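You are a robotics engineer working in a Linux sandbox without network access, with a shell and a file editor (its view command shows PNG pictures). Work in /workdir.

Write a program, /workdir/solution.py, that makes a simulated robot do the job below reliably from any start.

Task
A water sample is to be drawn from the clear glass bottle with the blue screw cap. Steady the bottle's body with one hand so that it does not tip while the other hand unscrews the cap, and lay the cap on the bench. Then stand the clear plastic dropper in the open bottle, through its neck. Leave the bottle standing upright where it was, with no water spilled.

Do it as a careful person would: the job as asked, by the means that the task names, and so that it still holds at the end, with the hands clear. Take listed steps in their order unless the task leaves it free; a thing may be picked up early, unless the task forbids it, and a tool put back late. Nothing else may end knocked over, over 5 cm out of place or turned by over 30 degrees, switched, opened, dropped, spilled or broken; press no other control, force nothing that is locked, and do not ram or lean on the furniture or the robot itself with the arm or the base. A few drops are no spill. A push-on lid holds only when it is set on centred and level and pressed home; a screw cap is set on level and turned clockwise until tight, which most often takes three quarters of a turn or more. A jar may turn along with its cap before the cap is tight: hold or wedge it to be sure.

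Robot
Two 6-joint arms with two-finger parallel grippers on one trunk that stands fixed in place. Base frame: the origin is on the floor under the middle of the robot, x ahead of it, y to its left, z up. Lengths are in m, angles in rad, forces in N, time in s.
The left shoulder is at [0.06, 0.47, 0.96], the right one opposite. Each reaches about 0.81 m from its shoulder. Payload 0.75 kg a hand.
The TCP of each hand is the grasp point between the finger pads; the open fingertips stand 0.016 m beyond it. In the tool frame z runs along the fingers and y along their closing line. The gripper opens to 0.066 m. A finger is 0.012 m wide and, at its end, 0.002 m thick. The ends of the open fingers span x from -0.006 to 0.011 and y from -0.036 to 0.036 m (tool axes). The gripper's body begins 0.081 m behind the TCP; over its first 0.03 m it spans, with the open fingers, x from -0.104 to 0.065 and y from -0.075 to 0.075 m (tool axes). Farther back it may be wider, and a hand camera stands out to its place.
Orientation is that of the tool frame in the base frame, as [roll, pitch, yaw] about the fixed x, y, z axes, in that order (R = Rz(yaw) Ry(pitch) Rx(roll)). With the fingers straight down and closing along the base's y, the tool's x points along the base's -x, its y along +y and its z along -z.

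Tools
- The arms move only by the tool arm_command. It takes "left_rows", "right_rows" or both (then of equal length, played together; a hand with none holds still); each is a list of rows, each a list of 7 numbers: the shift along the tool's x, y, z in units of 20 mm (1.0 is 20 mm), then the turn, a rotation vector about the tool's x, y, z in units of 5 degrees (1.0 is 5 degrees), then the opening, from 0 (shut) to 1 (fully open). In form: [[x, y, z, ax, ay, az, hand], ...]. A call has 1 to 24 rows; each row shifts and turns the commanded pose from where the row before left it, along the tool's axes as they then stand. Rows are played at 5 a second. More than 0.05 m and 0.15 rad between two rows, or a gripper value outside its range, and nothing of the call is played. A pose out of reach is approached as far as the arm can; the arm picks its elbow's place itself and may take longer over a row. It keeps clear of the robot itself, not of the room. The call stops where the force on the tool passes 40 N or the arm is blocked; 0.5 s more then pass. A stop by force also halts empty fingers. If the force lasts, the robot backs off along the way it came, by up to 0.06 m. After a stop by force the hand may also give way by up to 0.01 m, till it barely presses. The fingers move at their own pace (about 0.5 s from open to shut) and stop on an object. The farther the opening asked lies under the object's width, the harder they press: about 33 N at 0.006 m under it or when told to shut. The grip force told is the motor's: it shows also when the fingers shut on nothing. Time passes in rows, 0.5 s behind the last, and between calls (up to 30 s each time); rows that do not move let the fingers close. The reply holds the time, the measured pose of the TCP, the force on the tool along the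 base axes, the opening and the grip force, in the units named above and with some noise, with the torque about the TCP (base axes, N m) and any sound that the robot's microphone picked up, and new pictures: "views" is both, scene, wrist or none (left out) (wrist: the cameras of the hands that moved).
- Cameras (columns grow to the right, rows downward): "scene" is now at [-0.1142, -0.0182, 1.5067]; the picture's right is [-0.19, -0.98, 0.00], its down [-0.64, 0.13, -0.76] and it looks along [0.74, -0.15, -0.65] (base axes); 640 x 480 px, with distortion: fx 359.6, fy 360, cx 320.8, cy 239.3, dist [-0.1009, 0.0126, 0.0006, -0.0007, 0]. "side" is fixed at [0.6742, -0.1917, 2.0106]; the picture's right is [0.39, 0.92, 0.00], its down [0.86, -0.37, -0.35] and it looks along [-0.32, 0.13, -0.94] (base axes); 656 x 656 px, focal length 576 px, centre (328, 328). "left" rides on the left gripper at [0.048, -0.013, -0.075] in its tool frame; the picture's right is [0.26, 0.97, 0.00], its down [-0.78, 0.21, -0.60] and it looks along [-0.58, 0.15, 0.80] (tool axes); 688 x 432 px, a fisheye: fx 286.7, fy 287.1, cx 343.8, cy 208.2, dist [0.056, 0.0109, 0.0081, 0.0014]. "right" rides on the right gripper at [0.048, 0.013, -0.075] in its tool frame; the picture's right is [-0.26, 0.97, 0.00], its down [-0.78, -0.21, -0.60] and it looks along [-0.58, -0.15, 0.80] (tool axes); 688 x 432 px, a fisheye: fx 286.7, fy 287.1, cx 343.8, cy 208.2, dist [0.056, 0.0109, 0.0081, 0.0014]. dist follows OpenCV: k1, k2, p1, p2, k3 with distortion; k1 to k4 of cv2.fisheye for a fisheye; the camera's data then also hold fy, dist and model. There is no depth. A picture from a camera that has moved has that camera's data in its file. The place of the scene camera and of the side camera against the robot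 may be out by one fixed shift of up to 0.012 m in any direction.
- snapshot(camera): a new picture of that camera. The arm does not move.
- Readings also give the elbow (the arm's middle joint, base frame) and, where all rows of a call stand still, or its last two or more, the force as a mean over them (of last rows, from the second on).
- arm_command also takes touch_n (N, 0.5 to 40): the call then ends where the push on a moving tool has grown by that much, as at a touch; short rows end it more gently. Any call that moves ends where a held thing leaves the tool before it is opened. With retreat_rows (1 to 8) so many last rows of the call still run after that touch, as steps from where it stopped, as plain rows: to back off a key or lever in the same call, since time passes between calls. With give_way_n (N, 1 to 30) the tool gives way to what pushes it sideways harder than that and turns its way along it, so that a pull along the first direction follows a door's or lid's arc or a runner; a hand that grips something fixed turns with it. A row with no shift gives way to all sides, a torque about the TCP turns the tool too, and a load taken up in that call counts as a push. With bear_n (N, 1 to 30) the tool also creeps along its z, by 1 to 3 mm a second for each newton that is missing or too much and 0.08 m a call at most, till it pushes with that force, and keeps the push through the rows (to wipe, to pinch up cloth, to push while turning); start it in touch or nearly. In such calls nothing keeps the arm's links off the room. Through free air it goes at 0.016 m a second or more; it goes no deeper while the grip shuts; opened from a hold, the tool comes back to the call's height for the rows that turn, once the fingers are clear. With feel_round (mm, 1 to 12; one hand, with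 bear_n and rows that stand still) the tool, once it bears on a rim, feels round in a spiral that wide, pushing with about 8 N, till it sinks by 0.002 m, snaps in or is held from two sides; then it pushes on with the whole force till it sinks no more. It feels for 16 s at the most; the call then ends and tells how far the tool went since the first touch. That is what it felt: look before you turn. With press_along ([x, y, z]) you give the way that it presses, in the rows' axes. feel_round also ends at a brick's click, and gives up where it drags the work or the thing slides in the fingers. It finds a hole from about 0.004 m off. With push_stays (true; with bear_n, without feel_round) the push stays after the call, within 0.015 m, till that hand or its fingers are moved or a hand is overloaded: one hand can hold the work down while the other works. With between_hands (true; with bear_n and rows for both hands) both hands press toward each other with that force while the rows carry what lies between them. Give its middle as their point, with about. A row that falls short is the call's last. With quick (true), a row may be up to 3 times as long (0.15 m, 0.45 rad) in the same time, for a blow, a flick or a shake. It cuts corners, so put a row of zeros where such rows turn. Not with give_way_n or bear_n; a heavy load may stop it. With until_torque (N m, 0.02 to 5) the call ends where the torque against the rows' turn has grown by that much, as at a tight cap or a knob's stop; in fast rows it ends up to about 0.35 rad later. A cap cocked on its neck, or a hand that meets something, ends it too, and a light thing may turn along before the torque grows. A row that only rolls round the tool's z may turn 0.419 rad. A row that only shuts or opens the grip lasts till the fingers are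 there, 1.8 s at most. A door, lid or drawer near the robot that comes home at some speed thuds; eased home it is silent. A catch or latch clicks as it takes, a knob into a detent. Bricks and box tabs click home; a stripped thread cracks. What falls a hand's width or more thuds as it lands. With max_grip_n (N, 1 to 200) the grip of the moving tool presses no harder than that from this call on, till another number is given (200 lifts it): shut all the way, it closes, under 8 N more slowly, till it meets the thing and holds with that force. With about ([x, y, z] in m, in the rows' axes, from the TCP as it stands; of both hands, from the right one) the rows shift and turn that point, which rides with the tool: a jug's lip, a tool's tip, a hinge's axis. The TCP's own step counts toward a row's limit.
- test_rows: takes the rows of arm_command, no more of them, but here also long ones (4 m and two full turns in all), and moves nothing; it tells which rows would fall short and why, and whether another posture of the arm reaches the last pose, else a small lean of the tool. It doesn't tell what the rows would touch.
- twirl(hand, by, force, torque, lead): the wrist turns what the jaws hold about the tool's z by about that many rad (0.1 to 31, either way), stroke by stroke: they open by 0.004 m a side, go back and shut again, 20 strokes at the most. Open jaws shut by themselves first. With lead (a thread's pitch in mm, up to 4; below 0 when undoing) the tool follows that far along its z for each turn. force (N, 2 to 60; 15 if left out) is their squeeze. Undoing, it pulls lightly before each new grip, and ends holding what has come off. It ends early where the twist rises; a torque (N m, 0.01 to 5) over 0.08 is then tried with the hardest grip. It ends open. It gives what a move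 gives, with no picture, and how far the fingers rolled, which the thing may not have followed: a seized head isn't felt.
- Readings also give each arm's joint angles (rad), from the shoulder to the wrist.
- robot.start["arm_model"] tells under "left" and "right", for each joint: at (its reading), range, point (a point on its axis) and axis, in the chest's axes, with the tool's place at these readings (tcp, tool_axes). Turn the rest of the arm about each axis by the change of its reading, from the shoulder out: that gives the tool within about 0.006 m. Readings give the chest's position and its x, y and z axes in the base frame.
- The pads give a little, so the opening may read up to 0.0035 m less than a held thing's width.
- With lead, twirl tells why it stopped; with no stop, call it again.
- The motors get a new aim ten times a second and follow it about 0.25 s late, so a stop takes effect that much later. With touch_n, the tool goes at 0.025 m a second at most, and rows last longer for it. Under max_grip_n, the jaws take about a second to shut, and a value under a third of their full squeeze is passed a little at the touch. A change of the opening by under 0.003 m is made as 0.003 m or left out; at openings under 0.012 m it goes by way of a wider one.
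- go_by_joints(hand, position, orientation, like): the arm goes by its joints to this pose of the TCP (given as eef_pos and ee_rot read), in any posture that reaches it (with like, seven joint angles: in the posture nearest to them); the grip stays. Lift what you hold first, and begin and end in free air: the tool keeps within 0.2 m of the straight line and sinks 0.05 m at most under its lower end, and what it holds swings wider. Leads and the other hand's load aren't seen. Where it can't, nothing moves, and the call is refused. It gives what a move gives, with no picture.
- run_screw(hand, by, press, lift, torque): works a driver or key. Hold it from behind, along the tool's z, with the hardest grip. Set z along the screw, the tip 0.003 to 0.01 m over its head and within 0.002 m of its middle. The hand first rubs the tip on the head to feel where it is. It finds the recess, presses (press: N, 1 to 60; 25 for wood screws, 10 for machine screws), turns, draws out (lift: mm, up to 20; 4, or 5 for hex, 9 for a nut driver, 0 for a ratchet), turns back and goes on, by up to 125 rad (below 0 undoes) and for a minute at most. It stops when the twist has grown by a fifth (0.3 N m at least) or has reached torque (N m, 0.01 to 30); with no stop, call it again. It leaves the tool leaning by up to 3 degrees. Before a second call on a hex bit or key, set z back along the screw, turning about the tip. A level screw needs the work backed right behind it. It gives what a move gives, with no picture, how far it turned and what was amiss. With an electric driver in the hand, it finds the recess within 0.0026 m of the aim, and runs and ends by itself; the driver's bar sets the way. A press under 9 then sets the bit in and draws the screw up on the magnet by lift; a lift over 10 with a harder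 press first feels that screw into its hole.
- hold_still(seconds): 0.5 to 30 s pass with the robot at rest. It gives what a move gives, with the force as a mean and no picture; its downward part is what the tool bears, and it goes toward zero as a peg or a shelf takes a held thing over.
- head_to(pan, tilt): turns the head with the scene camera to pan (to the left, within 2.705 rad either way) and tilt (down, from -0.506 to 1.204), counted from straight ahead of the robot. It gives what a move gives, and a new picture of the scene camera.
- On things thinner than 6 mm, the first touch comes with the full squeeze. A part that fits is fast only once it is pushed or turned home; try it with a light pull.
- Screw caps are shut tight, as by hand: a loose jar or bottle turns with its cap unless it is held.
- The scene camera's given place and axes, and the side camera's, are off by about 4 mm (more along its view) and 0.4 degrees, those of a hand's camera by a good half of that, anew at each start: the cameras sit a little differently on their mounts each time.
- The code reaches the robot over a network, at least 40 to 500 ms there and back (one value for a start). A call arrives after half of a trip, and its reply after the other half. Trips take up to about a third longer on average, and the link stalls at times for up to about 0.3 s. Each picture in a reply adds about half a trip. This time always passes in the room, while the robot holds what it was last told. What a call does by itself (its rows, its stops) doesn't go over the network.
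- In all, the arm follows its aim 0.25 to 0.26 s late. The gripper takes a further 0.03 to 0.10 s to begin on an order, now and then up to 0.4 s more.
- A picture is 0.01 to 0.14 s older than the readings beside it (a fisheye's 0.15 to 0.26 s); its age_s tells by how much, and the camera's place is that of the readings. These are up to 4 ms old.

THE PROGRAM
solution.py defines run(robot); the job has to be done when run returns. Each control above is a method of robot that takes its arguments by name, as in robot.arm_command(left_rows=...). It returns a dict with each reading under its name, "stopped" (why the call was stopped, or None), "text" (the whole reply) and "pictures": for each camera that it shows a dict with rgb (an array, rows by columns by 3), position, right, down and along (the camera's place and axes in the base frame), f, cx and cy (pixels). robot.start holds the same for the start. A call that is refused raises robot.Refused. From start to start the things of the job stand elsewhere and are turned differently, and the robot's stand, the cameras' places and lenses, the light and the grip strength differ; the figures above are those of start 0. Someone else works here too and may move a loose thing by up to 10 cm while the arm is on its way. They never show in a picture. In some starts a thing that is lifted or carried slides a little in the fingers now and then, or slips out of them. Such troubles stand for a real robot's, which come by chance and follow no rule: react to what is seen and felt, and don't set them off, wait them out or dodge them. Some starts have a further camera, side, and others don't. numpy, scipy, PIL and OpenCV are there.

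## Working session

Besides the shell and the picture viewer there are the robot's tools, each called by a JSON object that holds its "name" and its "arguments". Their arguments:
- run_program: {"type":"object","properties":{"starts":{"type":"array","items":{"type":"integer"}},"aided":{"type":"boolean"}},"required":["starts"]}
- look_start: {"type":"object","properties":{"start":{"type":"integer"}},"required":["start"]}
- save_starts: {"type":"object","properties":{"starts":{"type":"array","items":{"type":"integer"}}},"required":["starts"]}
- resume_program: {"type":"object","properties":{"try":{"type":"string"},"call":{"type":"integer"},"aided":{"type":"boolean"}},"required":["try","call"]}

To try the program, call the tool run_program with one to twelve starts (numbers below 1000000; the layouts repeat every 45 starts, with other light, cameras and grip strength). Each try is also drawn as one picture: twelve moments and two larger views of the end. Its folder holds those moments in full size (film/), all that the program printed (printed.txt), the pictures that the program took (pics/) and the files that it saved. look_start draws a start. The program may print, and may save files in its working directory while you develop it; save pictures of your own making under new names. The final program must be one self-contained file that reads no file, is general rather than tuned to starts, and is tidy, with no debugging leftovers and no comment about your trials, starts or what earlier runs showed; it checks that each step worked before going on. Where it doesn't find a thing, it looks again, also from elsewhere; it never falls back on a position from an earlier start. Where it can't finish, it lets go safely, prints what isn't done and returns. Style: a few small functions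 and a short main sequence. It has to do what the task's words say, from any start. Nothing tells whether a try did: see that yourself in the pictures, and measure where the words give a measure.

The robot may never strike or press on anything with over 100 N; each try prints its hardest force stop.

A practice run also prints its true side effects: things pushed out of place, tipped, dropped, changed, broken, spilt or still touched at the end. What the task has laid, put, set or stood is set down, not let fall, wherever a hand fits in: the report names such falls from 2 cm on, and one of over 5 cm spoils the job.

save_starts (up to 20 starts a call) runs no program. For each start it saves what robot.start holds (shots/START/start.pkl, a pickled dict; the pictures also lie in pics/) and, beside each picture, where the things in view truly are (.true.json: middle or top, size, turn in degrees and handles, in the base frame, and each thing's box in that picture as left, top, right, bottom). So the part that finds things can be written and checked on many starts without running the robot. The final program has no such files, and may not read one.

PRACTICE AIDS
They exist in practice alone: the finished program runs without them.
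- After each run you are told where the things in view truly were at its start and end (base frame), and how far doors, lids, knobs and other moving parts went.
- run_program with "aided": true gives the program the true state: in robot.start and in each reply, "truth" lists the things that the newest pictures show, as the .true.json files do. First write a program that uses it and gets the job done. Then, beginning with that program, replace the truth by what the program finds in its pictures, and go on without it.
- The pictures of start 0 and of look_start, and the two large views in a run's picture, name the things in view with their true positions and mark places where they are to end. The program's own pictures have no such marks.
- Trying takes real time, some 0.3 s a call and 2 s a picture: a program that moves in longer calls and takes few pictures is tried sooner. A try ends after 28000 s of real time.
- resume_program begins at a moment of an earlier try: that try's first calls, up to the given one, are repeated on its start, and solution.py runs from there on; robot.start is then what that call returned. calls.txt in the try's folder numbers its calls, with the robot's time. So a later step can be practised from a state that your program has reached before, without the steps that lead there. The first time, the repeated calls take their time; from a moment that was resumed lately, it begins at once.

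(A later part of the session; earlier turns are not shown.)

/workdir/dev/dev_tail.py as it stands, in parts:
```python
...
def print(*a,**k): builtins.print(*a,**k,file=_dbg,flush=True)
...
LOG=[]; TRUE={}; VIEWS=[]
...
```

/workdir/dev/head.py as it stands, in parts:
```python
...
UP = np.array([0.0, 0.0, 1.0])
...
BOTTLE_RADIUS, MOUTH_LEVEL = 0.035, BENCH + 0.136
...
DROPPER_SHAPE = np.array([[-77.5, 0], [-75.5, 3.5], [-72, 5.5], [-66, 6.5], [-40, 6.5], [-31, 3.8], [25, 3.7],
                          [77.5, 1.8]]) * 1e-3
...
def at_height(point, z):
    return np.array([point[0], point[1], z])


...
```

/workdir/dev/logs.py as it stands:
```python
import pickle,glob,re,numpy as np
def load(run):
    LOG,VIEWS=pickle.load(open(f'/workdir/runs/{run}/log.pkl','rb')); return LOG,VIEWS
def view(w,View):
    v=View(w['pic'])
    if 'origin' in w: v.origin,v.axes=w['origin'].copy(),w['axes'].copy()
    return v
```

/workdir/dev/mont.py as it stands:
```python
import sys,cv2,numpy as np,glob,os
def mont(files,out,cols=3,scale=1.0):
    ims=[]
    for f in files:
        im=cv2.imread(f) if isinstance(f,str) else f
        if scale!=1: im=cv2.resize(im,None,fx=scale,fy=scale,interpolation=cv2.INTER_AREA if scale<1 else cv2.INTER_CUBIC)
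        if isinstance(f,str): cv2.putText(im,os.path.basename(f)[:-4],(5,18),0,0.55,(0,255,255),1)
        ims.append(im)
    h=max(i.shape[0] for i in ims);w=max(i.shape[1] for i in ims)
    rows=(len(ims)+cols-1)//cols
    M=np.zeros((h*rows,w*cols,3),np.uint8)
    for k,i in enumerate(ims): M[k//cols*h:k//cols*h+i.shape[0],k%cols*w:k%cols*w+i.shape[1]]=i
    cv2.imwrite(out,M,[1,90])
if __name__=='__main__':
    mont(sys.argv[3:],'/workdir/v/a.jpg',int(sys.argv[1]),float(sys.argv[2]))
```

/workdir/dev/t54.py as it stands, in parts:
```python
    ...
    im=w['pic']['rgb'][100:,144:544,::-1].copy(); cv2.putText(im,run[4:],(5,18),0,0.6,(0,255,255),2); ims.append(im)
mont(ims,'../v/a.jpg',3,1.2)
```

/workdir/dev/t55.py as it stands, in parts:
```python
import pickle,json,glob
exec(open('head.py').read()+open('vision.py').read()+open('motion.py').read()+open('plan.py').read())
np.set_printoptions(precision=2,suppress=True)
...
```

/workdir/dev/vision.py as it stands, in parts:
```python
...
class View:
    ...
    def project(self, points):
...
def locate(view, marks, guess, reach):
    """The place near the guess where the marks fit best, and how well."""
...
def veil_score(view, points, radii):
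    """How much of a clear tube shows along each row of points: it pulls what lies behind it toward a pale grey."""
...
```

```bash
cd /workdir && for d in runs/018_*; do echo "== $d"; grep -h "Trouble\|Not done\|STOP\|REACH\|GUARD\|TIP\|Traceback\|SOUND" $d/dbg.txt | cut -c1-70; grep -h TOUCH $d/dbg.txt | awk '{printf "%s %s | ", $2,$3} END{print ""}'; done
cd dev; cat > t56.py <<'E'
import sys,glob,re
from logs import *
from mont import mont
exec(open('head.py').read()+open('vision.py').read())
ims=[]
for path in sorted(glob.glob('/workdir/runs/018_*')):
    run=path.split('/')[-1]; LOG,V=load(run)
    w=[w for w in V if w.get('tag')=='watch'][0]; v=view(w,View); u,vv=v.project(w['guess']+0.06*UP).astype(int)
    im=np.pad(w['pic']['rgb'],((200,200),(200,200),(0,0)))[vv+200-130:vv+200+130,u+200-100:u+200+100,::-1]; im=cv2.resize(im,None,fx=1.8,fy=1.8,interpolation=cv2.INTER_CUBIC); cv2.putText(im,run[4:],(5,18),0,0.6,(0,255,255),2); ims.append(im)
mont(ims,'../v/a.jpg',4,1)
E
python3 t56.py
```

```text
== runs/018_start11
      TIP [-0.  1. 15.] BULB [  2.  -0. 144.] dropper [0.589, -0.112, 
      TIP [ -1.   3. -25.] BULB [  1.   3. 104.] dropper [0.588, -0.10
   GUARD True
      TIP [  2.   1. -56.] BULB [ 4. -1. 73.] dropper [0.591, -0.112, 
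True -0.3 | True 4.1 | True -0.4 | True 1.3 | False -9.9 | 
== runs/018_start25
      TIP [ 3.  4. 28.] BULB [  3.   4. 157.] dropper [0.485, -0.097, 
      TIP [  5.   2. -14.] BULB [  5.   0. 115.] dropper [0.487, -0.1,
   GUARD True
      TIP [  4.   2. -51.] BULB [ 4.  2. 79.] dropper [0.486, -0.099, 
True 16.5 | True -0.5 | True -0.8 | True 5.0 | True 3.4 | True 4.8 | False -9.1 | 
== runs/018_start26
Trouble: the bottle slid in the fingers.
[151] STOP arm_command stopped in row 7 (right hand): the held thing l
Trouble: what the right hand held has slipped out.
      TIP [ 0.  3. 20.] BULB [  0.   3. 150.] dropper [0.602, -0.123, 
      TIP [  4.   6. -17.] BULB [  2.   4. 112.] dropper [0.605, -0.12
   GUARD True
      TIP [  5.   9. -45.] BULB [ 2.  6. 84.] dropper [0.605, -0.119, 
True -0.2 | True 6.7 | True 5.5 | True 1.6 | True 5.8 | True 9.3 | True 1.3 | False -10.3 | 
== runs/018_start36
      TIP [-3.  1. 18.] BULB [  2.  -4. 147.] dropper [0.648, 0.222, 1
      TIP [ -3.   2. -18.] BULB [  3.  -5. 111.] dropper [0.649, 0.222
   GUARD True
      TIP [ -1.   2. -52.] BULB [ 3. -3. 77.] dropper [0.649, 0.223, 1
True -4.8 | True 4.6 | True 6.2 | True 3.8 | False -10.1 | 
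== runs/018_start43
      TIP [-1.  1. 17.] BULB [  2.   4. 146.] dropper [0.56, -0.068, 1
      TIP [ -1.   2. -22.] BULB [  2.   5. 107.] dropper [0.56, -0.067
   GUARD True
      TIP [ -0.   2. -54.] BULB [ 3.  5. 75.] dropper [0.561, -0.067, 
True -1.3 | True 1.8 | True 5.1 | True 3.4 | False -11.1 | 
== runs/018_start44
[82] STOP arm_command stopped in row 7 (left hand): the held thing lef
Trouble: what the left hand held has slipped out.
Trouble: the bottle slid in the fingers.
Trouble: the bottle is not where it was seen.
      TIP [-2. -2. 18.] BULB [ -2.  -2. 148.] dropper [0.568, 0.113, 1
      TIP [ -4.  -3. -22.] BULB [ -4.  -3. 108.] dropper [0.566, 0.112
   GUARD True
      TIP [ -2.  -1. -54.] BULB [-2. -3. 75.] dropper [0.568, 0.113, 1
True 3.3 | True 8.9 | True 1.4 | True -2.2 | True 2.0 | True 2.0 | True -0.4 | False -10.3 | 
== runs/018_start46
Trouble: the bottle slid in the fingers.
Trouble: the bottle slid in the fingers.
Trouble: the dropper is not where it was seen.
      TIP [ 1.  4. 22.] BULB [  1.  -1. 151.] dropper [0.504, 0.042, 1
      TIP [  1.   3. -15.] BULB [  2.  -2. 114.] dropper [0.505, 0.041
   GUARD True
      TIP [ -0.   1. -53.] BULB [ 2. -3. 76.] dropper [0.504, 0.04, 1.
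True 1.6 | True 2.1 | True 3.4 | True 1.4 | True -1.2 | True 1.1 | False -8.3 | 
== runs/018_start48
      TIP [-3. -1. 15.] BULB [  0.   2. 144.] dropper [0.446, -0.076, 
      TIP [ -2.  -2. -26.] BULB [  1.   4. 103.] dropper [0.447, -0.07
   GUARD True
      TIP [  0.  -2. -61.] BULB [ 3.  4. 68.] dropper [0.449, -0.075, 
True 2.5 | True -0.1 | True 5.3 | True 4.6 | False -9.5 | 
== runs/018_start49
      TIP [-3. -1. 18.] BULB [ -1.  -1. 147.] dropper [0.479, 0.109, 1
      TIP [ -7.  -4. -23.] BULB [ -2.  -5. 106.] dropper [0.477, 0.105
   GUARD True
      TIP [ -6.  -3. -60.] BULB [-1. -4. 69.] dropper [0.478, 0.106, 1
True -1.0 | True 2.7 | True 2.3 | True 7.8 | True 6.6 | True 5.1 | False -9.3 | 
== runs/018_start50
      TIP [-5. -0. 23.] BULB [ -3.   0. 152.] dropper [0.585, -0.111, 
      TIP [ -6.   3. -16.] BULB [ -4.   3. 113.] dropper [0.584, -0.10
   GUARD True
      TIP [ -5.   2. -49.] BULB [-3.  2. 80.] dropper [0.585, -0.109, 
True -1.0 | True 5.0 | True 1.1 | True 2.9 | True 2.1 | True 2.5 | False -10.9 | 
== runs/018_start51
Trouble: the bottle slid in the fingers.
      TIP [-6. -4. 25.] BULB [ -6.  -6. 154.] dropper [0.493, -0.038, 
      TIP [ -2.  -2. -20.] BULB [ -2.  -4. 109.] dropper [0.497, -0.03
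   GUARD True
      TIP [ -2.  -1. -55.] BULB [-1. -6. 74.] dropper [0.498, -0.037, 
True -1.7 | True 4.1 | True 4.2 | True 2.2 | True 3.9 | False -9.5 | 
== runs/018_start52
Trouble: the bottle slid in the fingers.
[98] STOP arm_command stopped in row 7 (right hand): the held thing le
Trouble: what the right hand held has slipped out.
      TIP [-3. -2. 27.] BULB [  2.   2. 156.] dropper [0.403, 0.003, 1
      TIP [ -4.  -3. -17.] BULB [  3.   2. 112.] dropper [0.403, 0.003
   GUARD True
      TIP [ -3.  -3. -49.] BULB [ 4.  2. 80.] dropper [0.404, 0.003, 1
True 24.9 | True 1.5 | True 8.4 | True 0.1 | True 3.6 | False -10.9 | 
```

View /workdir/v/a.jpg

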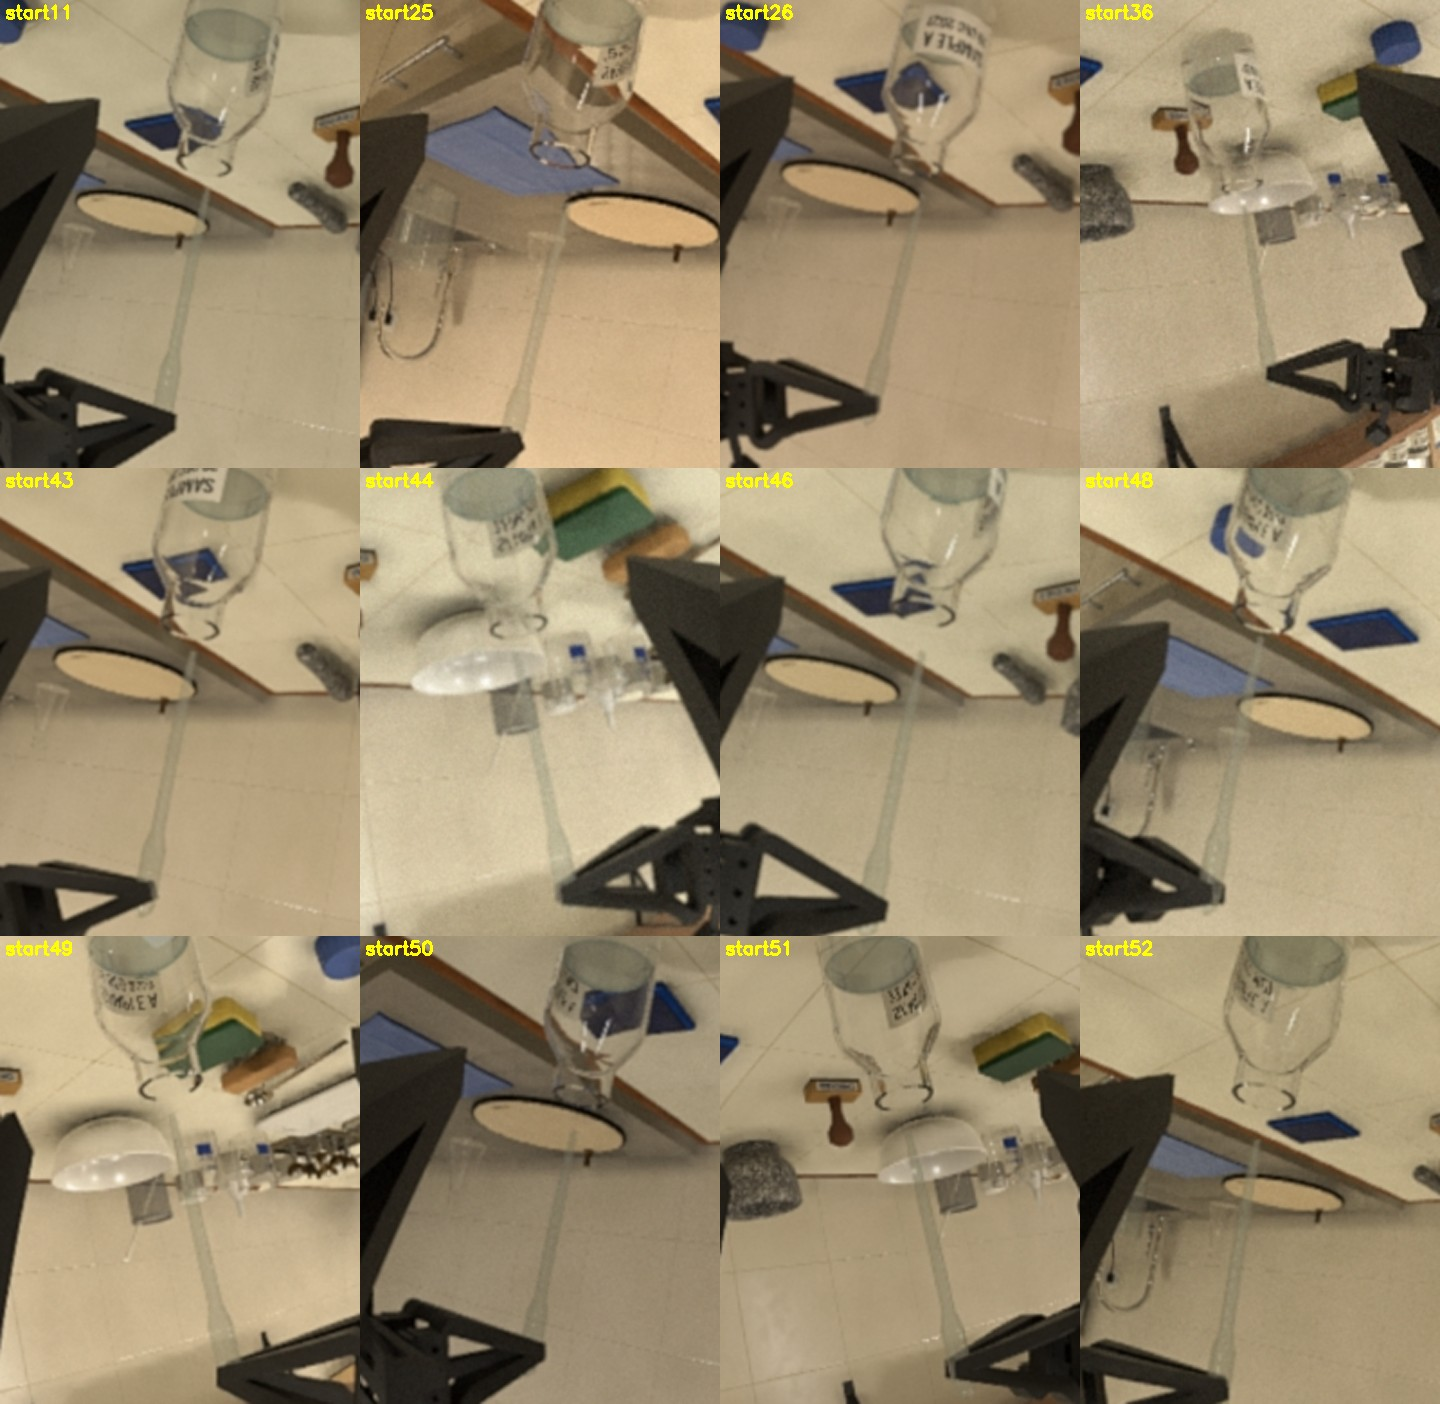

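```bash
cd /workdir/dev; cat > t57.py <<'E'
import sys,glob,re,time
from logs import *
exec(open('head.py').read()+open('vision.py').read())
np.set_printoptions(precision=1,suppress=True,linewidth=200,sign=' ')
def stem_line(view,mouth):
    across=np.cross(UP,mouth-view.origin); across/=np.linalg.norm(across)
    low,slant=np.array(list(product(np.arange(-0.025,0.025,0.0007),np.arange(-0.3,0.3,0.007)))).T
    s=np.arange(-0.025,0.07,0.001); h=0.0975-s
    pts=at_height(mouth,MOUTH_LEVEL)+h[:,None]*UP+(low[:,None]+slant[:,None]*(h-0.02))[...,None]*across
    sc=veil_score(view,pts,np.interp(s,*DROPPER_SHAPE.T)); b=sc.argmax()
    return across,low[b],slant[b],sc[b],sc[np.abs(low-low[b])+0.05*np.abs(slant-slant[b])>0.008].max()
for tag in ('watch','own'):
  E=[]
  for path in sorted(glob.glob('/workdir/runs/018_*')):
    run=path.split('/')[-1]; LOG,V=load(run)
    w=[w for w in V if w.get('tag')==tag][0]; v=view(w,View); t0=time.time()
    m,sc=locate(v,open_marks,w['guess'],0.045 if tag=='watch' else 0.015)
    ac,low,slant,s1,s2=stem_line(v,m)
    d=w['known']['dropper']; bo=w['known']['lab bottle']
    y,t=np.radians([d['yaw'],d['tilt']]); ax=np.array([np.cos(y)*abs(np.cos(t)),np.sin(y)*abs(np.cos(t)),-np.sin(t)])
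    tip=np.array(d['centre'])+0.0775*ax-at_height(bo['centre'],MOUTH_LEVEL)
    f=w['pose'][1][:,2]
    print(run[4:].ljust(8),'sc %.2f'%sc,(m-w['guess'])*1e3,'low %.1f true %.1f'%(low*1e3,tip@ac*1e3),'slant %.1f true %.1f'%(np.degrees(slant),np.degrees(-ax@ac)),'score %.0f %.0f'%(s1,s2),'az %.0f'%np.degrees(np.arctan2(ac[1],ac[0])),'t %.1f'%(time.time()-t0))
    E.append([(low-tip@ac)*1e3,np.degrees(slant+ax@ac),tip@ac*1e3])
  print(np.mean(E,0),np.std(E,0))
E
python3 t57.py
```

```text
start11  sc 0.45 [15.  -7.5 -1. ] low 5.8 true 1.1 slant -1.9 true 0.2 score 97 76 az 45 t 1.1
start25  sc 0.46 [  9. -11.   0.] low 12.1 true 4.9 slant -2.8 true -0.0 score 89 44 az 39 t 1.0
start26  sc 0.25 [ 7. -4.  5.] low 6.5 true 2.2 slant -3.2 true -0.0 score 99 62 az 46 t 1.0
start36  sc 0.31 [ 23.   11.    2.5] low 0.9 true 2.7 slant -1.9 true -3.0 score 44 40 az 137 t 1.1
start43  sc 0.35 [ 11.  -18.   -1.5] low 6.5 true 0.2 slant 0.5 true 2.0 score 104 67 az 46 t 1.1
start44  sc 0.48 [10.5  4.5 -1. ] low -5.4 true 0.1 slant 2.1 true -0.0 score 80 72 az 137 t 1.0
start46  sc 0.29 [ 3.5  0.5 -2. ] low 3.7 true 3.4 slant -1.9 true -1.4 score 121 65 az 50 t 1.0
start48  sc 0.33 [  2. -21.  -5.] low 2.3 true -2.9 slant 0.5 true 2.0 score 78 52 az 35 t 1.8
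start49  sc 0.48 [ 0.   5.   1.5] low -1.2 true 2.1 slant 0.1 true -0.9 score 92 66 az 139 t 1.1
start50  sc 0.22 [ 8.   9.5  2.5] low 2.3 true -3.9 slant -0.3 true 0.8 score 83 41 az 45 t 1.1
start51  sc 0.53 [14.5 28.5 -0.5] low -1.9 true 1.5 slant 0.5 true -0.7 score 92 60 az 134 t 1.3
start52  sc 0.48 [  4.5 -19.    4. ] low 1.6 true -4.1 slant 1.3 true 3.0 score 92 38 az 35 t 1.2
[ 2.2 -0.8  0.6] [ 4.4  1.6  2.8]
start11  sc 0.49 [ 0.5  2.   1. ] low -1.2 true 0.7 slant 0.1 true -0.9 score 110 63 az 116 t 1.1
start25  sc 0.37 [-1. -1. -1.] low 3.0 true 1.4 slant -4.8 true -0.0 score 13 8 az 126 t 1.2
start26  sc 0.39 [ 0.5 -0.5 -2.5] low -0.5 true 1.3 slant 0.5 true 0.0 score 22 15 az 153 t 1.2
start36  sc 0.45 [ 2.  -1.5 -2. ] low -1.2 true -1.7 slant 0.1 true 0.4 score 64 36 az 37 t 1.2
start43  sc 0.49 [-1.  -1.5 -0.5] low 0.2 true 1.2 slant -0.3 true -0.9 score 45 28 az 162 t 1.1
start44  sc 0.47 [ 1.   0.  -2.5] low -2.6 true -2.7 slant 1.3 true 0.0 score 116 60 az 26 t 1.1
start46  sc 0.65 [ 2.   2.  -3.5] low -1.2 true 2.5 slant 0.1 true -1.7 score 132 74 az 127 t 1.1
start48  sc 0.42 [-2.   2.5 -1. ] low 0.9 true 2.8 slant -0.7 true -1.2 score 115 64 az 168 t 1.0
start49  sc 0.46 [ 2.5  0.5 -4. ] low -0.5 true -2.0 slant -0.3 true 0.1 score 101 60 az 63 t 0.8
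start50  sc 0.50 [ 2.5  4.5 -3. ] low -1.2 true 2.1 slant -0.3 true -0.3 score 117 67 az 116 t 0.9
start51  sc 0.46 [ 5.5  2.   1. ] low -5.4 true -6.8 slant -0.7 true -0.2 score 125 62 az 15 t 1.0
start52  sc 0.44 [-0.5  1.5 -0.5] low -0.5 true 0.5 slant 0.5 true -0.4 score 71 47 az 135 t 0.9
[-0.8  0.  -0.1] [ 1.7  1.6  2.7]
```

```bash
cd /workdir; grep -v "locate\|dq" runs/018_start44/dbg.txt | cut -c1-190 | sed -n '40,135p'
```

```text
[29]      ~~ lab bottle [0.449, -0.072, 0.993] -> [0.434, -0.096, 0.993] 145.0 1
[29]      ~~ cap [0.449, -0.073, 1.054] -> [0.435, -0.097, 1.053] 145.0 1
[29] l mv [ 0.437 -0.1    1.051] err [-0.  -0.4 -0.5] [0.1 0.1 0.1] w 0.0433 F [-12  21  -5] b [  2 -26  -6  13 -15 -15] t 53.8
[30]      ~~ lab bottle [0.434, -0.096, 0.993] -> [0.42, -0.118, 0.992] 143.0 1
[30]      ~~ cap [0.435, -0.097, 1.053] -> [0.421, -0.119, 1.052] 143.0 1
[30] l mv [ 0.423 -0.122  1.05 ] err [ 0.9  0.9 -1.1] [ 0.1  0.1 -0.1] w 0.0433 F [-11  23  -4] b [ -1 -26  -8  -6 -14   3] t 55.7
[31]      ~~ lab bottle [0.42, -0.118, 0.992] -> [0.404, -0.143, 0.993] 141.0 1
[31]      ~~ cap [0.421, -0.119, 1.052] -> [0.404, -0.144, 1.053] 141.0 1
[31] l mv [ 0.407 -0.146  1.052] err [-0.5 -0.7  0.4] [-0.1 -0.3  0.2] w 0.0433 F [-12  23  -4] b [  2 -28  -7  15 -10 -15] t 57.7
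   TOUCH True 3.3
CARRIED [ 0.412 -0.15   1.039] lab bottle [0.407, -0.143, 0.978] yaw 141.0 tilt 0;
[42]   l grip 0.064 -> 0.0646
[44] l mv [ 0.41  -0.146  1.021] err [ 0.2 -0.2 -2.3] [0.5 0.2 0.1] w 0.0646 F [ 3 -1  4] b [ -1 -21   4   0 -13   0] t 74.7
[45] l mv [ 0.411 -0.146  1.012] err [1.3 0.5 9.1] [-0.8 -0.4 -0.2] w 0.065 F [0 1 9] b [ -1 -21   4   0 -13   0] t 77.4
[46]   l grip 0.000 -> 0.0635
BODY 0.0635 1.0128088124850907
[47] r travel [ 0.362 -0.195  1.124]  w 0.0661 F [-13 -13 -10] b [ -5 -19   7   7  -4  -2] t 82.5
[48]   bottle [ 0.419 -0.147  1.039] mount [-3.264 -1.755 -0.224] shift 4.0 twist [-1.8 -2.7 -0.5] lab bottle [0.407, -0.143, 0.978] yaw 141.0 tilt 0;
[51] r mv [ 0.418 -0.147  1.088] err [-1.2  0.5  3.4] [ 0.  -0.1  0.1] w 0.0661 F [ 1  0 -7] b [ -3 -23  16   8 -12   2] t 92.6
[52]   bottle [ 0.411 -0.147  1.039] mount [-3.264 -1.755 -0.224] shift -0.5 twist [-1.  -1.5 -0.5] lab bottle [0.407, -0.142, 0.978] yaw 141.0 tilt 0;
[54] r mv [ 0.411 -0.147  1.05 ] err [-0.1 -0.3  1.2] [-0.2 -0.1 -0.4] w 0.0661 F [ 4  2 -6] b [ -1 -26  12   5 -11  -3] t 96.7
[55]   r grip 0.000 -> 0.0448
[57]   r grip 0.058 -> 0.0578
[59]   r grip 0.000 -> 0.0456
[61]   r grip 0.058 -> 0.0578
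[63]   r grip 0.000 -> 0.046
[65]   r grip 0.058 -> 0.0578
[67]   r grip 0.000 -> 0.046
[69]      ~~ cap [0.406, -0.143, 1.044] -> [0.405, -0.143, 1.059] -78.0 2
[69] r mv [ 0.41  -0.147  1.074] err [-0.4 -0.3 -0.1] [-0.2  0.   0.5] w 0.046 F [-16 -16 -12] b [ -1 -26  12   5 -11  -3] t 127.4
PLAN cap [ 0.33 -0.03  0.91]
[70]      ~~ cap [0.405, -0.143, 1.059] -> [0.405, -0.143, 1.089] -79.0 2
[70] r mv [ 0.41  -0.147  1.104] err [ 0.  -0.1  0.4] [0. 0. 0.] w 0.046 F [-16 -16 -12] b [ -1 -27  14   5 -13  -3] t 129.7
[71]      ~~ cap [0.405, -0.143, 1.089] -> [0.325, -0.219, 1.111] -72.0 2
[71] r mv [ 0.328 -0.222  1.125] err [-1.1 -0.5  1.6] [ 0.6 -0.6  0.2] w 0.046 F [8 8 3] b [ -2 -13   2   5   1   0] t 132.5
[72]   l grip 0.066 -> 0.0661
[74] l mv [ 0.41  -0.146  1.034] err [0.7 0.6 0.2] [ 0.3  0.  -0.3] w 0.0661 F [ -2   1 -10] b [ -2 -30   1 -15  -9  15] t 136.8
[75]   l grip 0.000 -> 0.035
[77]      ~~ lab bottle [0.406, -0.143, 0.984] -> [0.407, -0.144, 0.997] 142.0 2
[77] l mv [ 0.411 -0.145  1.058] err [ 0.2 -0.   0.7] [ 0.2 -0.   0.2] w 0.035 F [  2  -1 -13] b [ -2 -43  -2   7 -18  -8] t 141.7
[78]      ~~ lab bottle [0.407, -0.144, 0.997] -> [0.42, -0.122, 0.999] 144.0 3
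[79] l mv [ 0.426 -0.122  1.058] err [0.1 0.3 0.9] [-0.2 -0.  -0.2] w 0.0346 F [ 12 -23  -8] b [ -1 -44   0 -10  -8  11] t 145.3
[80]      ~~ lab bottle [0.421, -0.121, 0.998] -> [0.436, -0.097, 0.999] 146.0 2
[81] l mv [ 0.44  -0.097  1.057] err [-0.4  1.6  0.2] [-0.1 -0.1  0. ] w 0.0346 F [ 5 -9  2] b [  0 -36  -8   7  -7  -8] t 148.6
[82]      ~~ lab bottle [0.436, -0.096, 0.998] -> [0.448, -0.083, 0.978] 150.0 0
[82] STOP arm_command stopped in row 7 (left hand): the held thing left the tool; the commanded pose is now the 
Trouble: what the left hand held has slipped out.
[83]   l grip 0.066 -> 0.0661
[84] l mv [ 0.421 -0.032  1.058] err [-1.7 -0.1 23.5] [-2.2 -1.5 -0.4] w 0.0661 F [ 10 -17  -3] b [  0  -7   0 -11   2   9] t 156.0
[85] l mv [0.384 0.019 1.131] err [-2.7  2.4  1.4] [-0.1 -0.1 -0.4] w 0.0661 F [-12  14 -10] b [  0   7 -15  -4   6  -1] t 158.9
[86] l travel [0.302 0.466 1.157]  w 0.0661 F [ 1 -1  6] b [-15   2 -16  15  11 -15] t 163.5
[87]      ~~ cap [0.323, -0.221, 1.112] -> [0.294, -0.081, 1.076] -56.0 2
[87] r travel [ 0.298 -0.084  1.091]  w 0.0456 F [-11 -18 -10] b [  2 -38  12   2  -7  -3] t 166.1
[88]      ~~ cap [0.294, -0.081, 1.076] -> [0.324, -0.026, 0.953] -55.0 2
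[89] r mv [ 0.331 -0.032  0.966] err [ 1.  -1.7 -3.9] [-0.5  0.2 -0.2] w 0.0456 F [11 18  1] b [  2 -47   9   2  -9   2] t 170.1
[90]      ~~ cap [0.327, -0.028, 0.951] -> [0.326, -0.025, 0.931] -55.0 2
[92] r mv [ 0.33  -0.03   0.945] err [0.3 0.1 2.6] [ 0.1 -0.   0.1] w 0.0456 F [-12 -20  -5] b [  3 -38   7   4  -6  -2] t 174.2
   TOUCH True 8.9
[99]   r grip 0.070 -> 0.0657
[100] r mv [ 0.329 -0.03   0.969] err [-0.8 -0.5 -1.5] [-0.3  0.1 -0.1] w 0.0657 F [-1 -2 -9] b [  3 -39   3   5  -6  -4] t 184.6
[101] r mv [ 0.296 -0.085  1.101] err [0.1 1.1 0.6] [0.  0.  0.3] w 0.0657 F [ 1  2 -8] b [  2 -44  14   5 -11   0] t 187.8
[102]   r grip 0.066 -> 0.0657
[103] r travel [ 0.298 -0.468  1.162]  w 0.0657 F [11  1  8] b [-15  -9   1   9  -4 -15] t 193.5
[105] l travel [0.363 0.038 1.126]  w 0.0661 F [-9 15 -8] b [  9   3 -20 -12   7  11] t 199.3
[106]   bottle [ 0.455 -0.092  1.039] mount [ 2.563 -1.513 -1.147] shift -1.0 twist [-2.4  0.4  0.7] lab bottle [0.448, -0.083, 0.978] yaw 150.0 tilt 0;
[108] l mv [ 0.396 -0.011  1.098] err [-0.7 -1.3 -1.6] [-0.  -0.3 -0.3] w 0.0661 F [ 14 -18   7] b [  9  -7  -7 -15   0   9] t 203.4
[109]   bottle [ 0.455 -0.092  1.039] mount [ 2.424 -1.819 -0.569] shift -1.0 twist [-2.4  0.5  0.9] lab bottle [0.448, -0.083, 0.978] yaw 150.0 tilt 0;
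[111] l mv [ 0.42  -0.043  1.024] err [-0.2  0.2 -1.8] [ 0.  -0.1  0.1] w 0.0661 F [ 11 -17  -4] b [  6 -12   3  14  -4 -15] t 208.0
[113]   l grip 0.066 -> 0.0661
[115] l mv [ 0.452 -0.088  1.034] err [-0.3 -0.4 -0.1] [0.  0.2 0. ] w 0.0661 F [-12  18   0] b [  3 -10   0   3  -4  -7] t 213.9
[116]   l grip 0.000 -> 0.0353
[118]      ~~ lab bottle [0.448, -0.084, 0.978] -> [0.447, -0.085, 0.995] 151.0 0
[118] l mv [ 0.45  -0.09   1.053] err [-1.  -0.5 -1.1] [ 0.2  0.4 -0.1] w 0.0342 F [  1  -3 -14] b [  4 -30  -7  14 -11 -10] t 218.9
   TOUCH True 1.4
Trouble: the bottle slid in the fingers.
[133]   l grip 0.066 -> 0.0661
[134] l mv [ 0.419 -0.044  1.051] err [-0.5 -0.2 17.3] [-1.7 -1.2 -0.2] w 0.0661 F [ 12 -17  -3] b [  4 -11   1   0  -1   2] t 239.3
[135] l mv [0.383 0.006 1.131] err [-1.6  0.9  1.4] [ 0.1 -0.2 -0.1] w 0.0661 F [-11  17  -9] b [ 4 -5 -2 -3 -4  1] t 242.1
[136] l travel [0.296 0.461 1.16 ]  w 0.0661 F [11 -2  9] b [-14  11  -6  15   2  -9] t 246.4
[138] l travel [0.367 0.035 1.118]  w 0.0661 F [-10  15  -8] b [ 4 -4 -9 -3  1  1] t 252.2
Trouble: the bottle is not where it was seen.
[140]   l grip 0.066 -> 0.0661
[141] l travel [0.297 0.461 1.161]  w 0.0661 F [ 9 -1  6] b [-15   9  -7  15   4 -12] t 258.5
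[143] l travel [0.366 0.036 1.12 ]  w 0.0661 F [-10  15  -8] b [ 3 -3 -4 -1 -6  2] t 264.4
[144]   bottle [ 0.459 -0.094  1.039] mount [ 2.69  -0.425 -0.799] shift -0.5 twist [-2.3  0.5  0.8] lab bottle [0.451, -0.085, 0.978] yaw 151.0 tilt 0;
[146] l mv [ 0.402 -0.012  1.099] err [ 0.9  0.3 -0.8] [ 0.  -0.1  0.1] w 0.0661 F [-12  17  -6] b [  3  -3 -13  -9   2   9] t 268.3
[147]   bottle [ 0.459 -0.094  1.039] mount [ 2.586 -1.653 -0.645] shift -0.5 twist [-2.3  0.7  0.7] lab bottle [0.451, -0.085, 0.978] yaw 151.0 tilt 0;
[149] l mv [ 0.426 -0.045  1.025] err [ 1.7 -0.2 -0.6] [-0.1 -0.   0.3] w 0.0661 F [ 1 -4  6] b [ 3 -7  1  3 -4 -1] t 272.7
[151]   l grip 0.066 -> 0.0661
[153] l mv [ 0.458 -0.089  1.033] err [ 1.6  0.6 -1.4] [ 0.3  0.3 -0.1] w 0.0661 F [-3  2 -8] b [  3 -10   0  -3 -10   3] t 278.6
[154]   l grip 0.000 -> 0.0346
[156]      ~~ lab bottle [0.455, -0.084, 0.979] -> [0.451, -0.086, 0.995] 153.0 1
[156] l mv [ 0.455 -0.091  1.055] err [-2.8 -1.6 -0.6] [ 0.2  0.2 -0.6] w 0.0346 F [ -1   1 -13] b [  3 -31  -5 -15 -14  15] t 284.1
[157]      ~~ lab bottle [0.451, -0.086, 0.995] -> [0.469, -0.06, 0.998] 156.0 1
[157] l mv [ 0.473 -0.065  1.057] err [ 0.5 -0.7  1.5] [ 0.1 -0.4  0.1] w 0.0342 F [ 17 -21  -7] b [  4 -32   1  -3 -15  -2] t 286.4
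[158]      ~~ lab bottle [0.469, -0.06, 0.998] -> [0.482, -0.035, 0.998] 158.0 1
```

```bash
cd /workdir/dev; cat > t58.py <<'E'
import sys
from logs import *
np.set_printoptions(precision=4,suppress=True,linewidth=200)
run,a,b,arm=sys.argv[1],int(sys.argv[2]),int(sys.argv[3]),sys.argv[4]
LOG,V=load(run); T={}
for n,(tool,k,r) in enumerate(LOG,1):
    for t in r.get('truth',[]) or []: T[t['name']]=t
    if a<=n<=b and tool=='arm_command':
        bo=T['lab bottle']
        print(n,len(k.get('right_rows',k.get('left_rows',[]))),r[arm+'_eef_pos'],r[arm+'_contact_force'],r[arm+'_width'],bo['centre'],bo.get('tilt'))
E
python3 t58.py 018_start25 9 26 right; echo; grep -n "TOUCH" -B6 ../runs/018_start52/dbg.txt | head -24 | cut -c1-170;  grep -n "TOUCH" -B6 ../runs/018_start25/dbg.txt | head -8 | cut -c1-170
```

```text
10 3 [0.2997, -0.471, 1.1581] [0.1, 0.6, -0.7] 0.066 [0.475, -0.1, 0.978] 0
11 8 [0.2997, -0.4711, 1.1581] [0.1, -0.1, 0.0] 0.066 [0.475, -0.1, 0.978] 0
12 3 [0.2997, -0.4711, 1.1581] [0.0, 0.0, -0.1] 0.066 [0.475, -0.1, 0.978] 0
13 5 [0.2997, -0.4711, 1.1581] [-0.5, 0.5, -0.6] 0.066 [0.474, -0.102, 0.98] 2
14 5 [0.2997, -0.4711, 1.1581] [-1.4, -0.5, -0.7] 0.066 [0.476, -0.1, 0.997] 0
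15 6 [0.2997, -0.4711, 1.1581] [-0.8, 0.2, 0.0] 0.066 [0.45, -0.104, 0.996] 1
16 6 [0.2997, -0.4711, 1.1581] [-0.4, 0.3, -1.1] 0.066 [0.424, -0.109, 0.996] 0
17 6 [0.2997, -0.4711, 1.1581] [0.3, 0.8, 0.0] 0.066 [0.399, -0.11, 0.995] 0
18 3 [0.2997, -0.4711, 1.1581] [0.0, 0.2, -0.7] 0.066 [0.399, -0.11, 0.996] 0
19 7 [0.2997, -0.4711, 1.158] [0.0, 0.8, 0.0] 0.066 [0.375, -0.119, 0.994] 1
20 2 [0.2997, -0.4711, 1.158] [0.5, -0.3, 0.0] 0.066 [0.374, -0.115, 0.995] 0
21 2 [0.2997, -0.4711, 1.158] [0.5, 0.3, 0.6] 0.066 [0.372, -0.115, 0.994] 0
22 2 [0.2997, -0.4711, 1.158] [-0.4, 0.1, 0.2] 0.066 [0.372, -0.115, 0.993] 0
23 2 [0.2997, -0.4711, 1.158] [-0.2, 0.0, -0.8] 0.066 [0.372, -0.115, 0.993] 1
24 1 [0.2997, -0.4711, 1.158] [-0.4, -1.0, 0.1] 0.066 [0.371, -0.116, 0.993] 1
25 3 [0.2997, -0.4711, 1.158] [0.2, 0.8, 0.0] 0.066 [0.371, -0.117, 0.978] 0
26 9 [0.2997, -0.4711, 1.158] [-0.4, 0.3, 0.1] 0.066 [0.371, -0.117, 0.978] 0

13-   locate 0.68 [0.403 0.01  1.044]
14-[10]   bottle [0.407 0.014 1.039] mount [-0.491  1.813  0.455] shift 2.0 twist [ 4.4  3.  -1.5] lab bottle [0.403, 0.007, 0.978] yaw -27.0 tilt 0;
15-[11]   r grip 0.066 -> 0.0659
16-[13] r mv [0.404 0.01  1.035] err [0.4 0.1 0.7] [-0.3 -0.  -0.1] w 0.0659 F [-1 -1 -9] b [  2 -19  -1   5  -8   6] t 22.9
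17-[14]   r grip 0.000 -> 0.0432
18-[16] r mv [0.404 0.01  1.061] err [-0.5  0.   7.7] [ 0.6 -0.5  0.1] w 0.0445 F [-2  1 -6] b [ -1 -23  -5  -2  -9  13] t 27.6
19:   TOUCH True 24.9
--
49-[48]      ~~ lab bottle [0.377, 0.045, 0.995] -> [0.363, 0.061, 0.997] -25.0 1
50-[48]      ~~ cap [0.379, 0.045, 1.055] -> [0.364, 0.061, 1.058] -25.0 1
51-[49] r mv [0.363 0.069 1.051] err [-0.7  1.3 -0.3] [-0.2  0.   0.2] w 0.0426 F [ -8 -13   0] b [ -4 -27  -5 -13 -18  14] t 78.7
52-[50]      ~~ lab bottle [0.361, 0.063, 0.995] -> [0.346, 0.08, 0.994] -22.0 1
53-[50]      ~~ cap [0.362, 0.064, 1.055] -> [0.347, 0.08, 1.055] -22.0 1
54-[50] r mv [0.347 0.086 1.051] err [-0.4 -0.  -0.5] [ 0.3  0.2 -0.1] w 0.0426 F [ -9 -17  -5] b [ -6 -28  -8 -15 -12  15] t 80.3
55:   TOUCH True 1.5
--
99-[103] l travel [0.382 0.22  1.092]  w 0.0445 F [-14  10  -7] b [  6 -35   3 -12 -11   9] t 172.7
100-      dq [-0. 18.  3.  4.  2. -7.]
101-[104]      ~~ cap [0.384, 0.218, 1.077] -> [0.384, 0.22, 0.957] 8.0 7
102-[105] l mv [0.38  0.22  0.969] err [-0.5  0.2 -1.3] [ 0.   0.3 -0.4] w 0.0445 F [-2  2  3] b [  0 -34   4 -12  -9   1] t 176.1
103-[106]      ~~ cap [0.382, 0.219, 0.954] -> [0.38, 0.219, 0.926] 8.0 8
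104-[107] l mv [0.38  0.219 0.941] err [ 0.4 -0.7 -0.5] [-0.1 -0.2 -0.5] w 0.0445 F [-10  10  -2] b [  0 -32  -3  -9  -4   1] t 178.9
105:   TOUCH True 8.4
--
27-[17]      ~~ lab bottle [0.424, -0.109, 0.996] -> [0.399, -0.11, 0.995] 99.0 0
28-[17]      ~~ cap [0.424, -0.109, 1.057] -> [0.399, -0.11, 1.056] 99.0 0
29-[18] l mv [ 0.402 -0.11   1.053] err [-0.2  1.6  1.6] [ 0.  -0.3  0.3] w 0.0436 F [-10  17  -6] b [  1 -31 -15  15  -6 -15] t 34.6
30-[19]      ~~ lab bottle [0.399, -0.11, 0.996] -> [0.375, -0.119, 0.994] 97.0 1
31-[19]      ~~ cap [0.399, -0.11, 1.057] -> [0.375, -0.118, 1.055] 97.0 1
32-[20] l mv [ 0.377 -0.115  1.051] err [-0.1  0.7  0.4] [ 0.2 -0.2  0.2] w 0.0436 F [ 13 -21  -7] b [  0 -37  -4   7 -12  -9] t 37.8
33:   TOUCH True 16.5
--
```

```bash
cd /workdir/dev; cat > t59.py <<'E'
import sys,glob,re
from logs import *
np.set_printoptions(precision=1,suppress=True,linewidth=250)
for path in sorted(glob.glob('/workdir/runs/%s_*'%sys.argv[1])):
    run=path.split('/')[-1]; LOG,V=load(run); lines=open(path+'/dbg.txt').read().split('\n')
    for i,l in enumerate(lines):
        if 'TOUCH' not in l: continue
        prev=[re.match(r'\[(\d+)\] (\w) (mv|travel)',x) for x in lines[:i]]; prev=[p for p in prev if p]
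        n=int(prev[-1].group(1)); z=[];F=[]; k=n
        while LOG[k][0]!='arm_command': k+=1
        key=[a for a in LOG[k][1] if a.endswith('rows')][0]; arm=key[:-5]
        z=[LOG[n-1][2][arm+'_eef_pos'][2]]
        while LOG[k][0]=='arm_command' and key in LOG[k][1] and (len(LOG[k][1][key])==2 or len(z)==1):
            z.append(LOG[k][2][arm+'_eef_pos'][2]); F.append(LOG[k][2][arm+'_contact_force'][2]); k+=1
        print(run[9:].ljust(3),'%.2f'%z[0],'w%.0f'%(LOG[k-1][2][arm+'_width']*1e3),l.strip()[6:].ljust(11),-np.diff(z)*1e3)
E
python3 t59.py 018; python3 t58.py 018_start52 13 24 right
```

```text
11  1.05 w43 True -0.3   [ 1.9  3.1  2.5  2.   2.5  2.2  2.3  0.3 -0.   0.1]
11  0.94 w46 True 4.1    [ 3.8  2.1  2.3  0.7  0.1 -0.2]
11  1.06 w34 True -0.4   [-0.3  1.7  2.8  1.5  2.5  2.2  2.2  2.  -0.  -0. ]
11  0.94 w35 True 1.3    [ 4.3  1.1  4.5 -0.   0.1  0.1 -0. ]
11  1.21 w12 False -9.9  [2.5 3.7 3.6 2.7 2.9 2.9 1.7 2.3 3.  2.1 0.5 1.9 2.3 2.9 6.1]
25  1.04 w44 True 16.5   [ 1.6  0.6 -0. ]
25  1.05 w36 True -0.5   [ 0.1  3.5  1.5  3.5  1.8  2.5  2.1  3.   0.2 -0.  -0. ]
25  0.94 w44 True -0.8   [ 0.5 -0.   3.7  1.6  1.8  4.8 -0.  -0.  -0. ]
25  0.94 w36 True 5.0    [ 1.6  3.1  2.1  0.8 -0.  -0. ]
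25  0.94 w12 True 3.4    [ 2.8  2.   2.9  1.   1.   1.  -0. ]
25  0.93 w36 True 4.8    [ 3.1  4.3  0.2  0.1 -0.   0.1]
25  1.21 w12 False -9.1  [ 2.   2.6 -0.1  4.3  3.5  1.5  1.6  4.6  2.7  2.8  2.1  1.4  2.3  2.8  1.4  2.3  2.3 -0.1  1.9]
26  1.06 w44 True -0.2   [ 1.6  2.3  3.   1.7  2.7  2.7  0.8  0.1 -0. ]
26  0.94 w45 True 6.7    [3.8 2.7 0.4 0.1 0.1]
26  1.07 w33 True 5.5    [ 1.3  4.2  1.9  3.4  2.9  1.2  0.1 -0.   0.1]
26  1.06 w35 True 1.6    [1.4 3.  1.8 2.2 3.  2.3 1.8 0.1 0.1]
26  0.93 w36 True 5.8    [ 1.1  3.   1.7 -0.   0.1]
26  0.94 w12 True 9.3    [1.6 1.2 0.2 0.2]
26  0.94 w36 True 1.3    [ 3.7  1.6  2.1  2.3 -0.  -0.1  0.3]
26  1.21 w12 False -10.3 [3.2 2.6 3.5 1.2 2.9 3.2 0.5 3.6 3.2 0.5 1.7 2.4 3.2 4.3 4. ]
36  1.06 w44 True -4.8   [3.1 2.9 2.  3.5 1.8 2.1 2.2 2.9 2.1 0.7 0.1 0.1]
36  0.94 w46 True 4.6    [ 2.8  2.3  2.1  0.9 -0.   0.1]
36  1.06 w37 True 6.2    [1.6 2.5 3.4 2.1 2.  1.3 0.1 0.1]
36  0.94 w36 True 3.8    [ 3.   1.6  2.9  0.4 -0.  -0.1]
36  1.21 w11 False -10.1 [5.5 2.4 2.5 1.7 2.5 2.1 4.1 2.7 2.8 2.6 2.5 2.2 4.1]
43  1.05 w44 True -1.3   [ 0.6  2.5  3.   2.   3.3  2.5  2.5  0.9  2.1 -0.  -0. ]
43  1.05 w34 True 1.8    [ 1.3  4.8  1.5  2.4  2.1  2.7  1.8 -0.1 -0. ]
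43  0.94 w44 True 5.1    [ 2.4  2.5  1.6  0.1 -0. ]
43  0.93 w35 True 3.4    [ 3.   1.8  3.   0.1  0.1 -0. ]
43  1.20 w12 False -11.1 [0.4 4.7 4.3 2.3 0.8 3.6 3.3 2.6 1.1 4.  1.4 0.8 2.6 3.7 3.7]
44  1.04 w43 True 3.3    [ 1.5  2.3  3.6  1.3  2.1  2.4  1.4  0.5 -0. ]
44  0.95 w46 True 8.9    [ 2.2  2.6  1.2  0.1 -0. ]
44  1.05 w34 True 1.4    [-2.6  0.5 -0.1  2.   0.7  2.7  4.2  0.4  2.6  4.1  0.4  0.4 -0. ]
44  1.05 w34 True -2.2   [ 0.1  0.6  1.1  2.1  2.7  2.7  1.8  2.2  2.1  2.5  2.4 -0.  -0. ]
44  0.94 w36 True 2.0    [ 2.9  2.   1.2  2.1  2.1  0.3 -0. ]
44  0.94 w8 True 2.0    [ 2.1  2.2  2.2  2.6  0.2  0.1 -0. ]
44  0.94 w36 True -0.4   [ 3.   1.6  2.8  2.8  1.4 -0.   0.1]
44  1.20 w12 False -10.3 [ 2.3  2.5  2.8  1.9  1.2  2.9  3.2 -0.1  2.8  2.4  1.8  2.2  3.1  2.9  2.7  2.   2.4]
46  1.04 w43 True 1.6    [ 1.6  2.4  2.   1.9  3.1  1.7  2.   2.2  0.1 -0. ]
46  1.05 w35 True 2.1    [-2.1  2.5  3.8  1.5  3.1  2.1  2.2  2.4  1.5 -0.  -0. ]
46  0.94 w45 True 3.4    [ 3.2  1.2  2.7  1.3  0.2 -0. ]
46  1.05 w34 True 1.4    [-1.9  1.6  2.6  1.7  2.4  2.6  2.3  2.9  2.3 -0.  -0. ]
46  1.05 w34 True -1.2   [ 0.4  2.7  2.3  2.8  2.5  2.7  1.9  2.8  0.3 -0.  -0. ]
46  0.94 w37 True 1.1    [ 3.2  2.1  3.2  1.   2.   0.1 -0.  -0.1]
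46  1.20 w12 False -8.3  [2.5 3.5 2.5 3.2 3.  2.6 2.2 1.  3.4 2.2 2.7 2.4 2.  3.4]
48  1.06 w42 True 2.5    [ 0.1 -0.1  3.2  2.2  1.4  2.9  2.6  2.4  2.4 -0.1 -0.1]
48  1.06 w35 True -0.1   [ 2.4  3.3  1.7  2.5  2.1  2.1  2.7  0.4 -0.   0.1]
48  0.94 w45 True 5.3    [ 2.   2.4  2.2  0.1 -0. ]
48  0.93 w36 True 4.6    [ 2.7  1.2  0.1 -0. ]
48  1.20 w12 False -9.5  [2.9 2.7 1.9 3.2 2.4 2.5 4.  2.  2.3 2.2 1.6 2.7 2.5 4.7 1.7]
49  1.04 w43 True -1.0   [-1.2  2.  -0.   1.9  1.2  2.8  2.5  1.8  2.   2.5  2.4  0.3 -0.  -0. ]
49  1.04 w35 True 2.7    [ 1.3  2.4  0.8  2.3  3.8  1.3  3.4  1.  -0.  -0. ]
49  0.94 w44 True 2.3    [2.2 1.6 3.7 1.8 0.8 0.5 0.1]
49  0.93 w36 True 7.8    [ 2.9  2.   1.1 -0.  -0. ]
49  0.94 w6 True 6.6    [ 3.6  2.1  1.2 -0.   0.1]
49  0.94 w36 True 5.1    [ 3.2  0.5  1.7  1.1 -0.   0.1]
49  1.20 w12 False -9.3  [3.6 1.9 2.8 3.1 2.4 1.8 2.4 2.7 2.3 2.2 2.5 3.2 3.9 1.2 2.9]
50  1.04 w42 True -1.0   [ 1.8  1.8  2.1  2.7  1.8  3.7  1.3  1.4 -0.  -0.2]
50  0.94 w46 True 5.0    [ 5.6  1.6  0.3  0.2 -0.  -0.1]
50  1.05 w34 True 1.1    [1.5 2.4 2.5 3.5 1.8 2.1 1.2 0.1 0.1]
50  0.94 w36 True 2.9    [ 2.4  2.7  3.1  1.  -0.  -0. ]
50  0.94 w12 True 2.1    [ 2.4  2.6  2.9  1.7 -0.  -0. ]
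50  0.94 w36 True 2.5    [ 2.6  2.1  3.1  2.  -0.   0.1 -0. ]
50  1.20 w12 False -10.9 [0.9 2.4 4.4 3.7 3.  2.9 1.6 2.4 1.8 2.8 2.3 2.  3.3 1.3 3.1]
51  1.06 w42 True -1.7   [ 3.   0.6  2.1  3.3  1.8  1.8  3.6  1.3  1.9 -0.  -0.1]
51  1.06 w33 True 4.1    [ 0.7  1.   1.2  2.3  2.6  3.4  1.8  1.6  0.5 -0. ]
51  0.94 w44 True 4.2    [2.9 2.7 2.6 0.1 0.2 0.5]
51  1.06 w34 True 2.2    [-0.1  0.9  1.9  1.6  2.3  2.9  2.7  2.2  1.3  0.1  0.1]
51  0.93 w36 True 3.9    [ 2.6  1.   3.   1.2  0.1 -0. ]
51  1.19 w12 False -9.5  [ 4.2  2.7  0.1  2.9  4.  -0.2  2.2  3.3  2.7  2.9  2.4  0.3  4.1 -0.2  4.5  1.9  1.5  1.6  0.9  2.9]
52  1.05 w44 True 24.9   [ 0.4  0.1  0.1 -0.  -0.   0.1 -0. ]
52  1.04 w43 True 1.5    [0.9 3.5 1.1 1.7 2.6 2.7 1.7 1.4 0.4 0.1]
52  0.94 w44 True 8.4    [1.1 0.2 0.3 1.9]
52  1.05 w33 True 0.1    [-0.7  0.7  2.5  4.3  1.   2.1  2.3  2.6  2.6  0.1 -0.  -0. ]
52  0.93 w37 True 3.6    [ 2.2  2.2  2.7  0.2 -0.  -0.1]
52  1.20 w12 False -10.9 [3.3 1.  2.9 3.5 2.5 2.3 2.2 2.9 2.1 3.1 1.7 3.  2.3 1.4 2.2 6.8]
13 3 [0.4013, 0.011, 1.0266] [-0.6, -0.9, -8.6] 0.0659 [0.403, 0.007, 0.978] 0
14 3 [0.402, 0.0108, 1.0273] [-2.7, -3.2, -4.4] 0.0432 [0.404, 0.006, 0.979] 1
15 4 [0.4013, 0.0107, 1.0327] [-1.7, -0.3, -15.9] 0.0432 [0.403, 0.005, 0.984] 1
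16 4 [0.4013, 0.011, 1.0529] [-1.5, 1.0, -5.6] 0.0445 [0.406, 0.009, 0.979] 1
17 2 [0.4026, 0.0104, 1.0525] [0.4, 1.4, 5.9] 0.0445 [0.407, 0.009, 0.978] 1
18 2 [0.4027, 0.0108, 1.0524] [1.9, 2.3, 7.1] 0.0445 [0.407, 0.009, 0.978] 0
19 2 [0.4028, 0.0109, 1.0523] [1.5, 2.1, 7.4] 0.0445 [0.407, 0.009, 0.978] 0
20 2 [0.4034, 0.0111, 1.0523] [2.4, 2.5, 9.0] 0.0445 [0.408, 0.009, 0.978] 0
21 2 [0.403, 0.0109, 1.0523] [1.5, 4.2, 9.5] 0.0445 [0.407, 0.009, 0.978] 0
22 2 [0.4033, 0.0111, 1.0522] [2.9, 4.3, 10.3] 0.0445 [0.408, 0.009, 0.978] 0
23 2 [0.4033, 0.0111, 1.0522] [1.1, 0.8, 10.7] 0.0445 [0.408, 0.009, 0.978] 0
24 1 [0.4031, 0.0113, 1.0521] [-4.1, -4.7, 0.3] 0.0445 [0.408, 0.009, 0.978] 0
```

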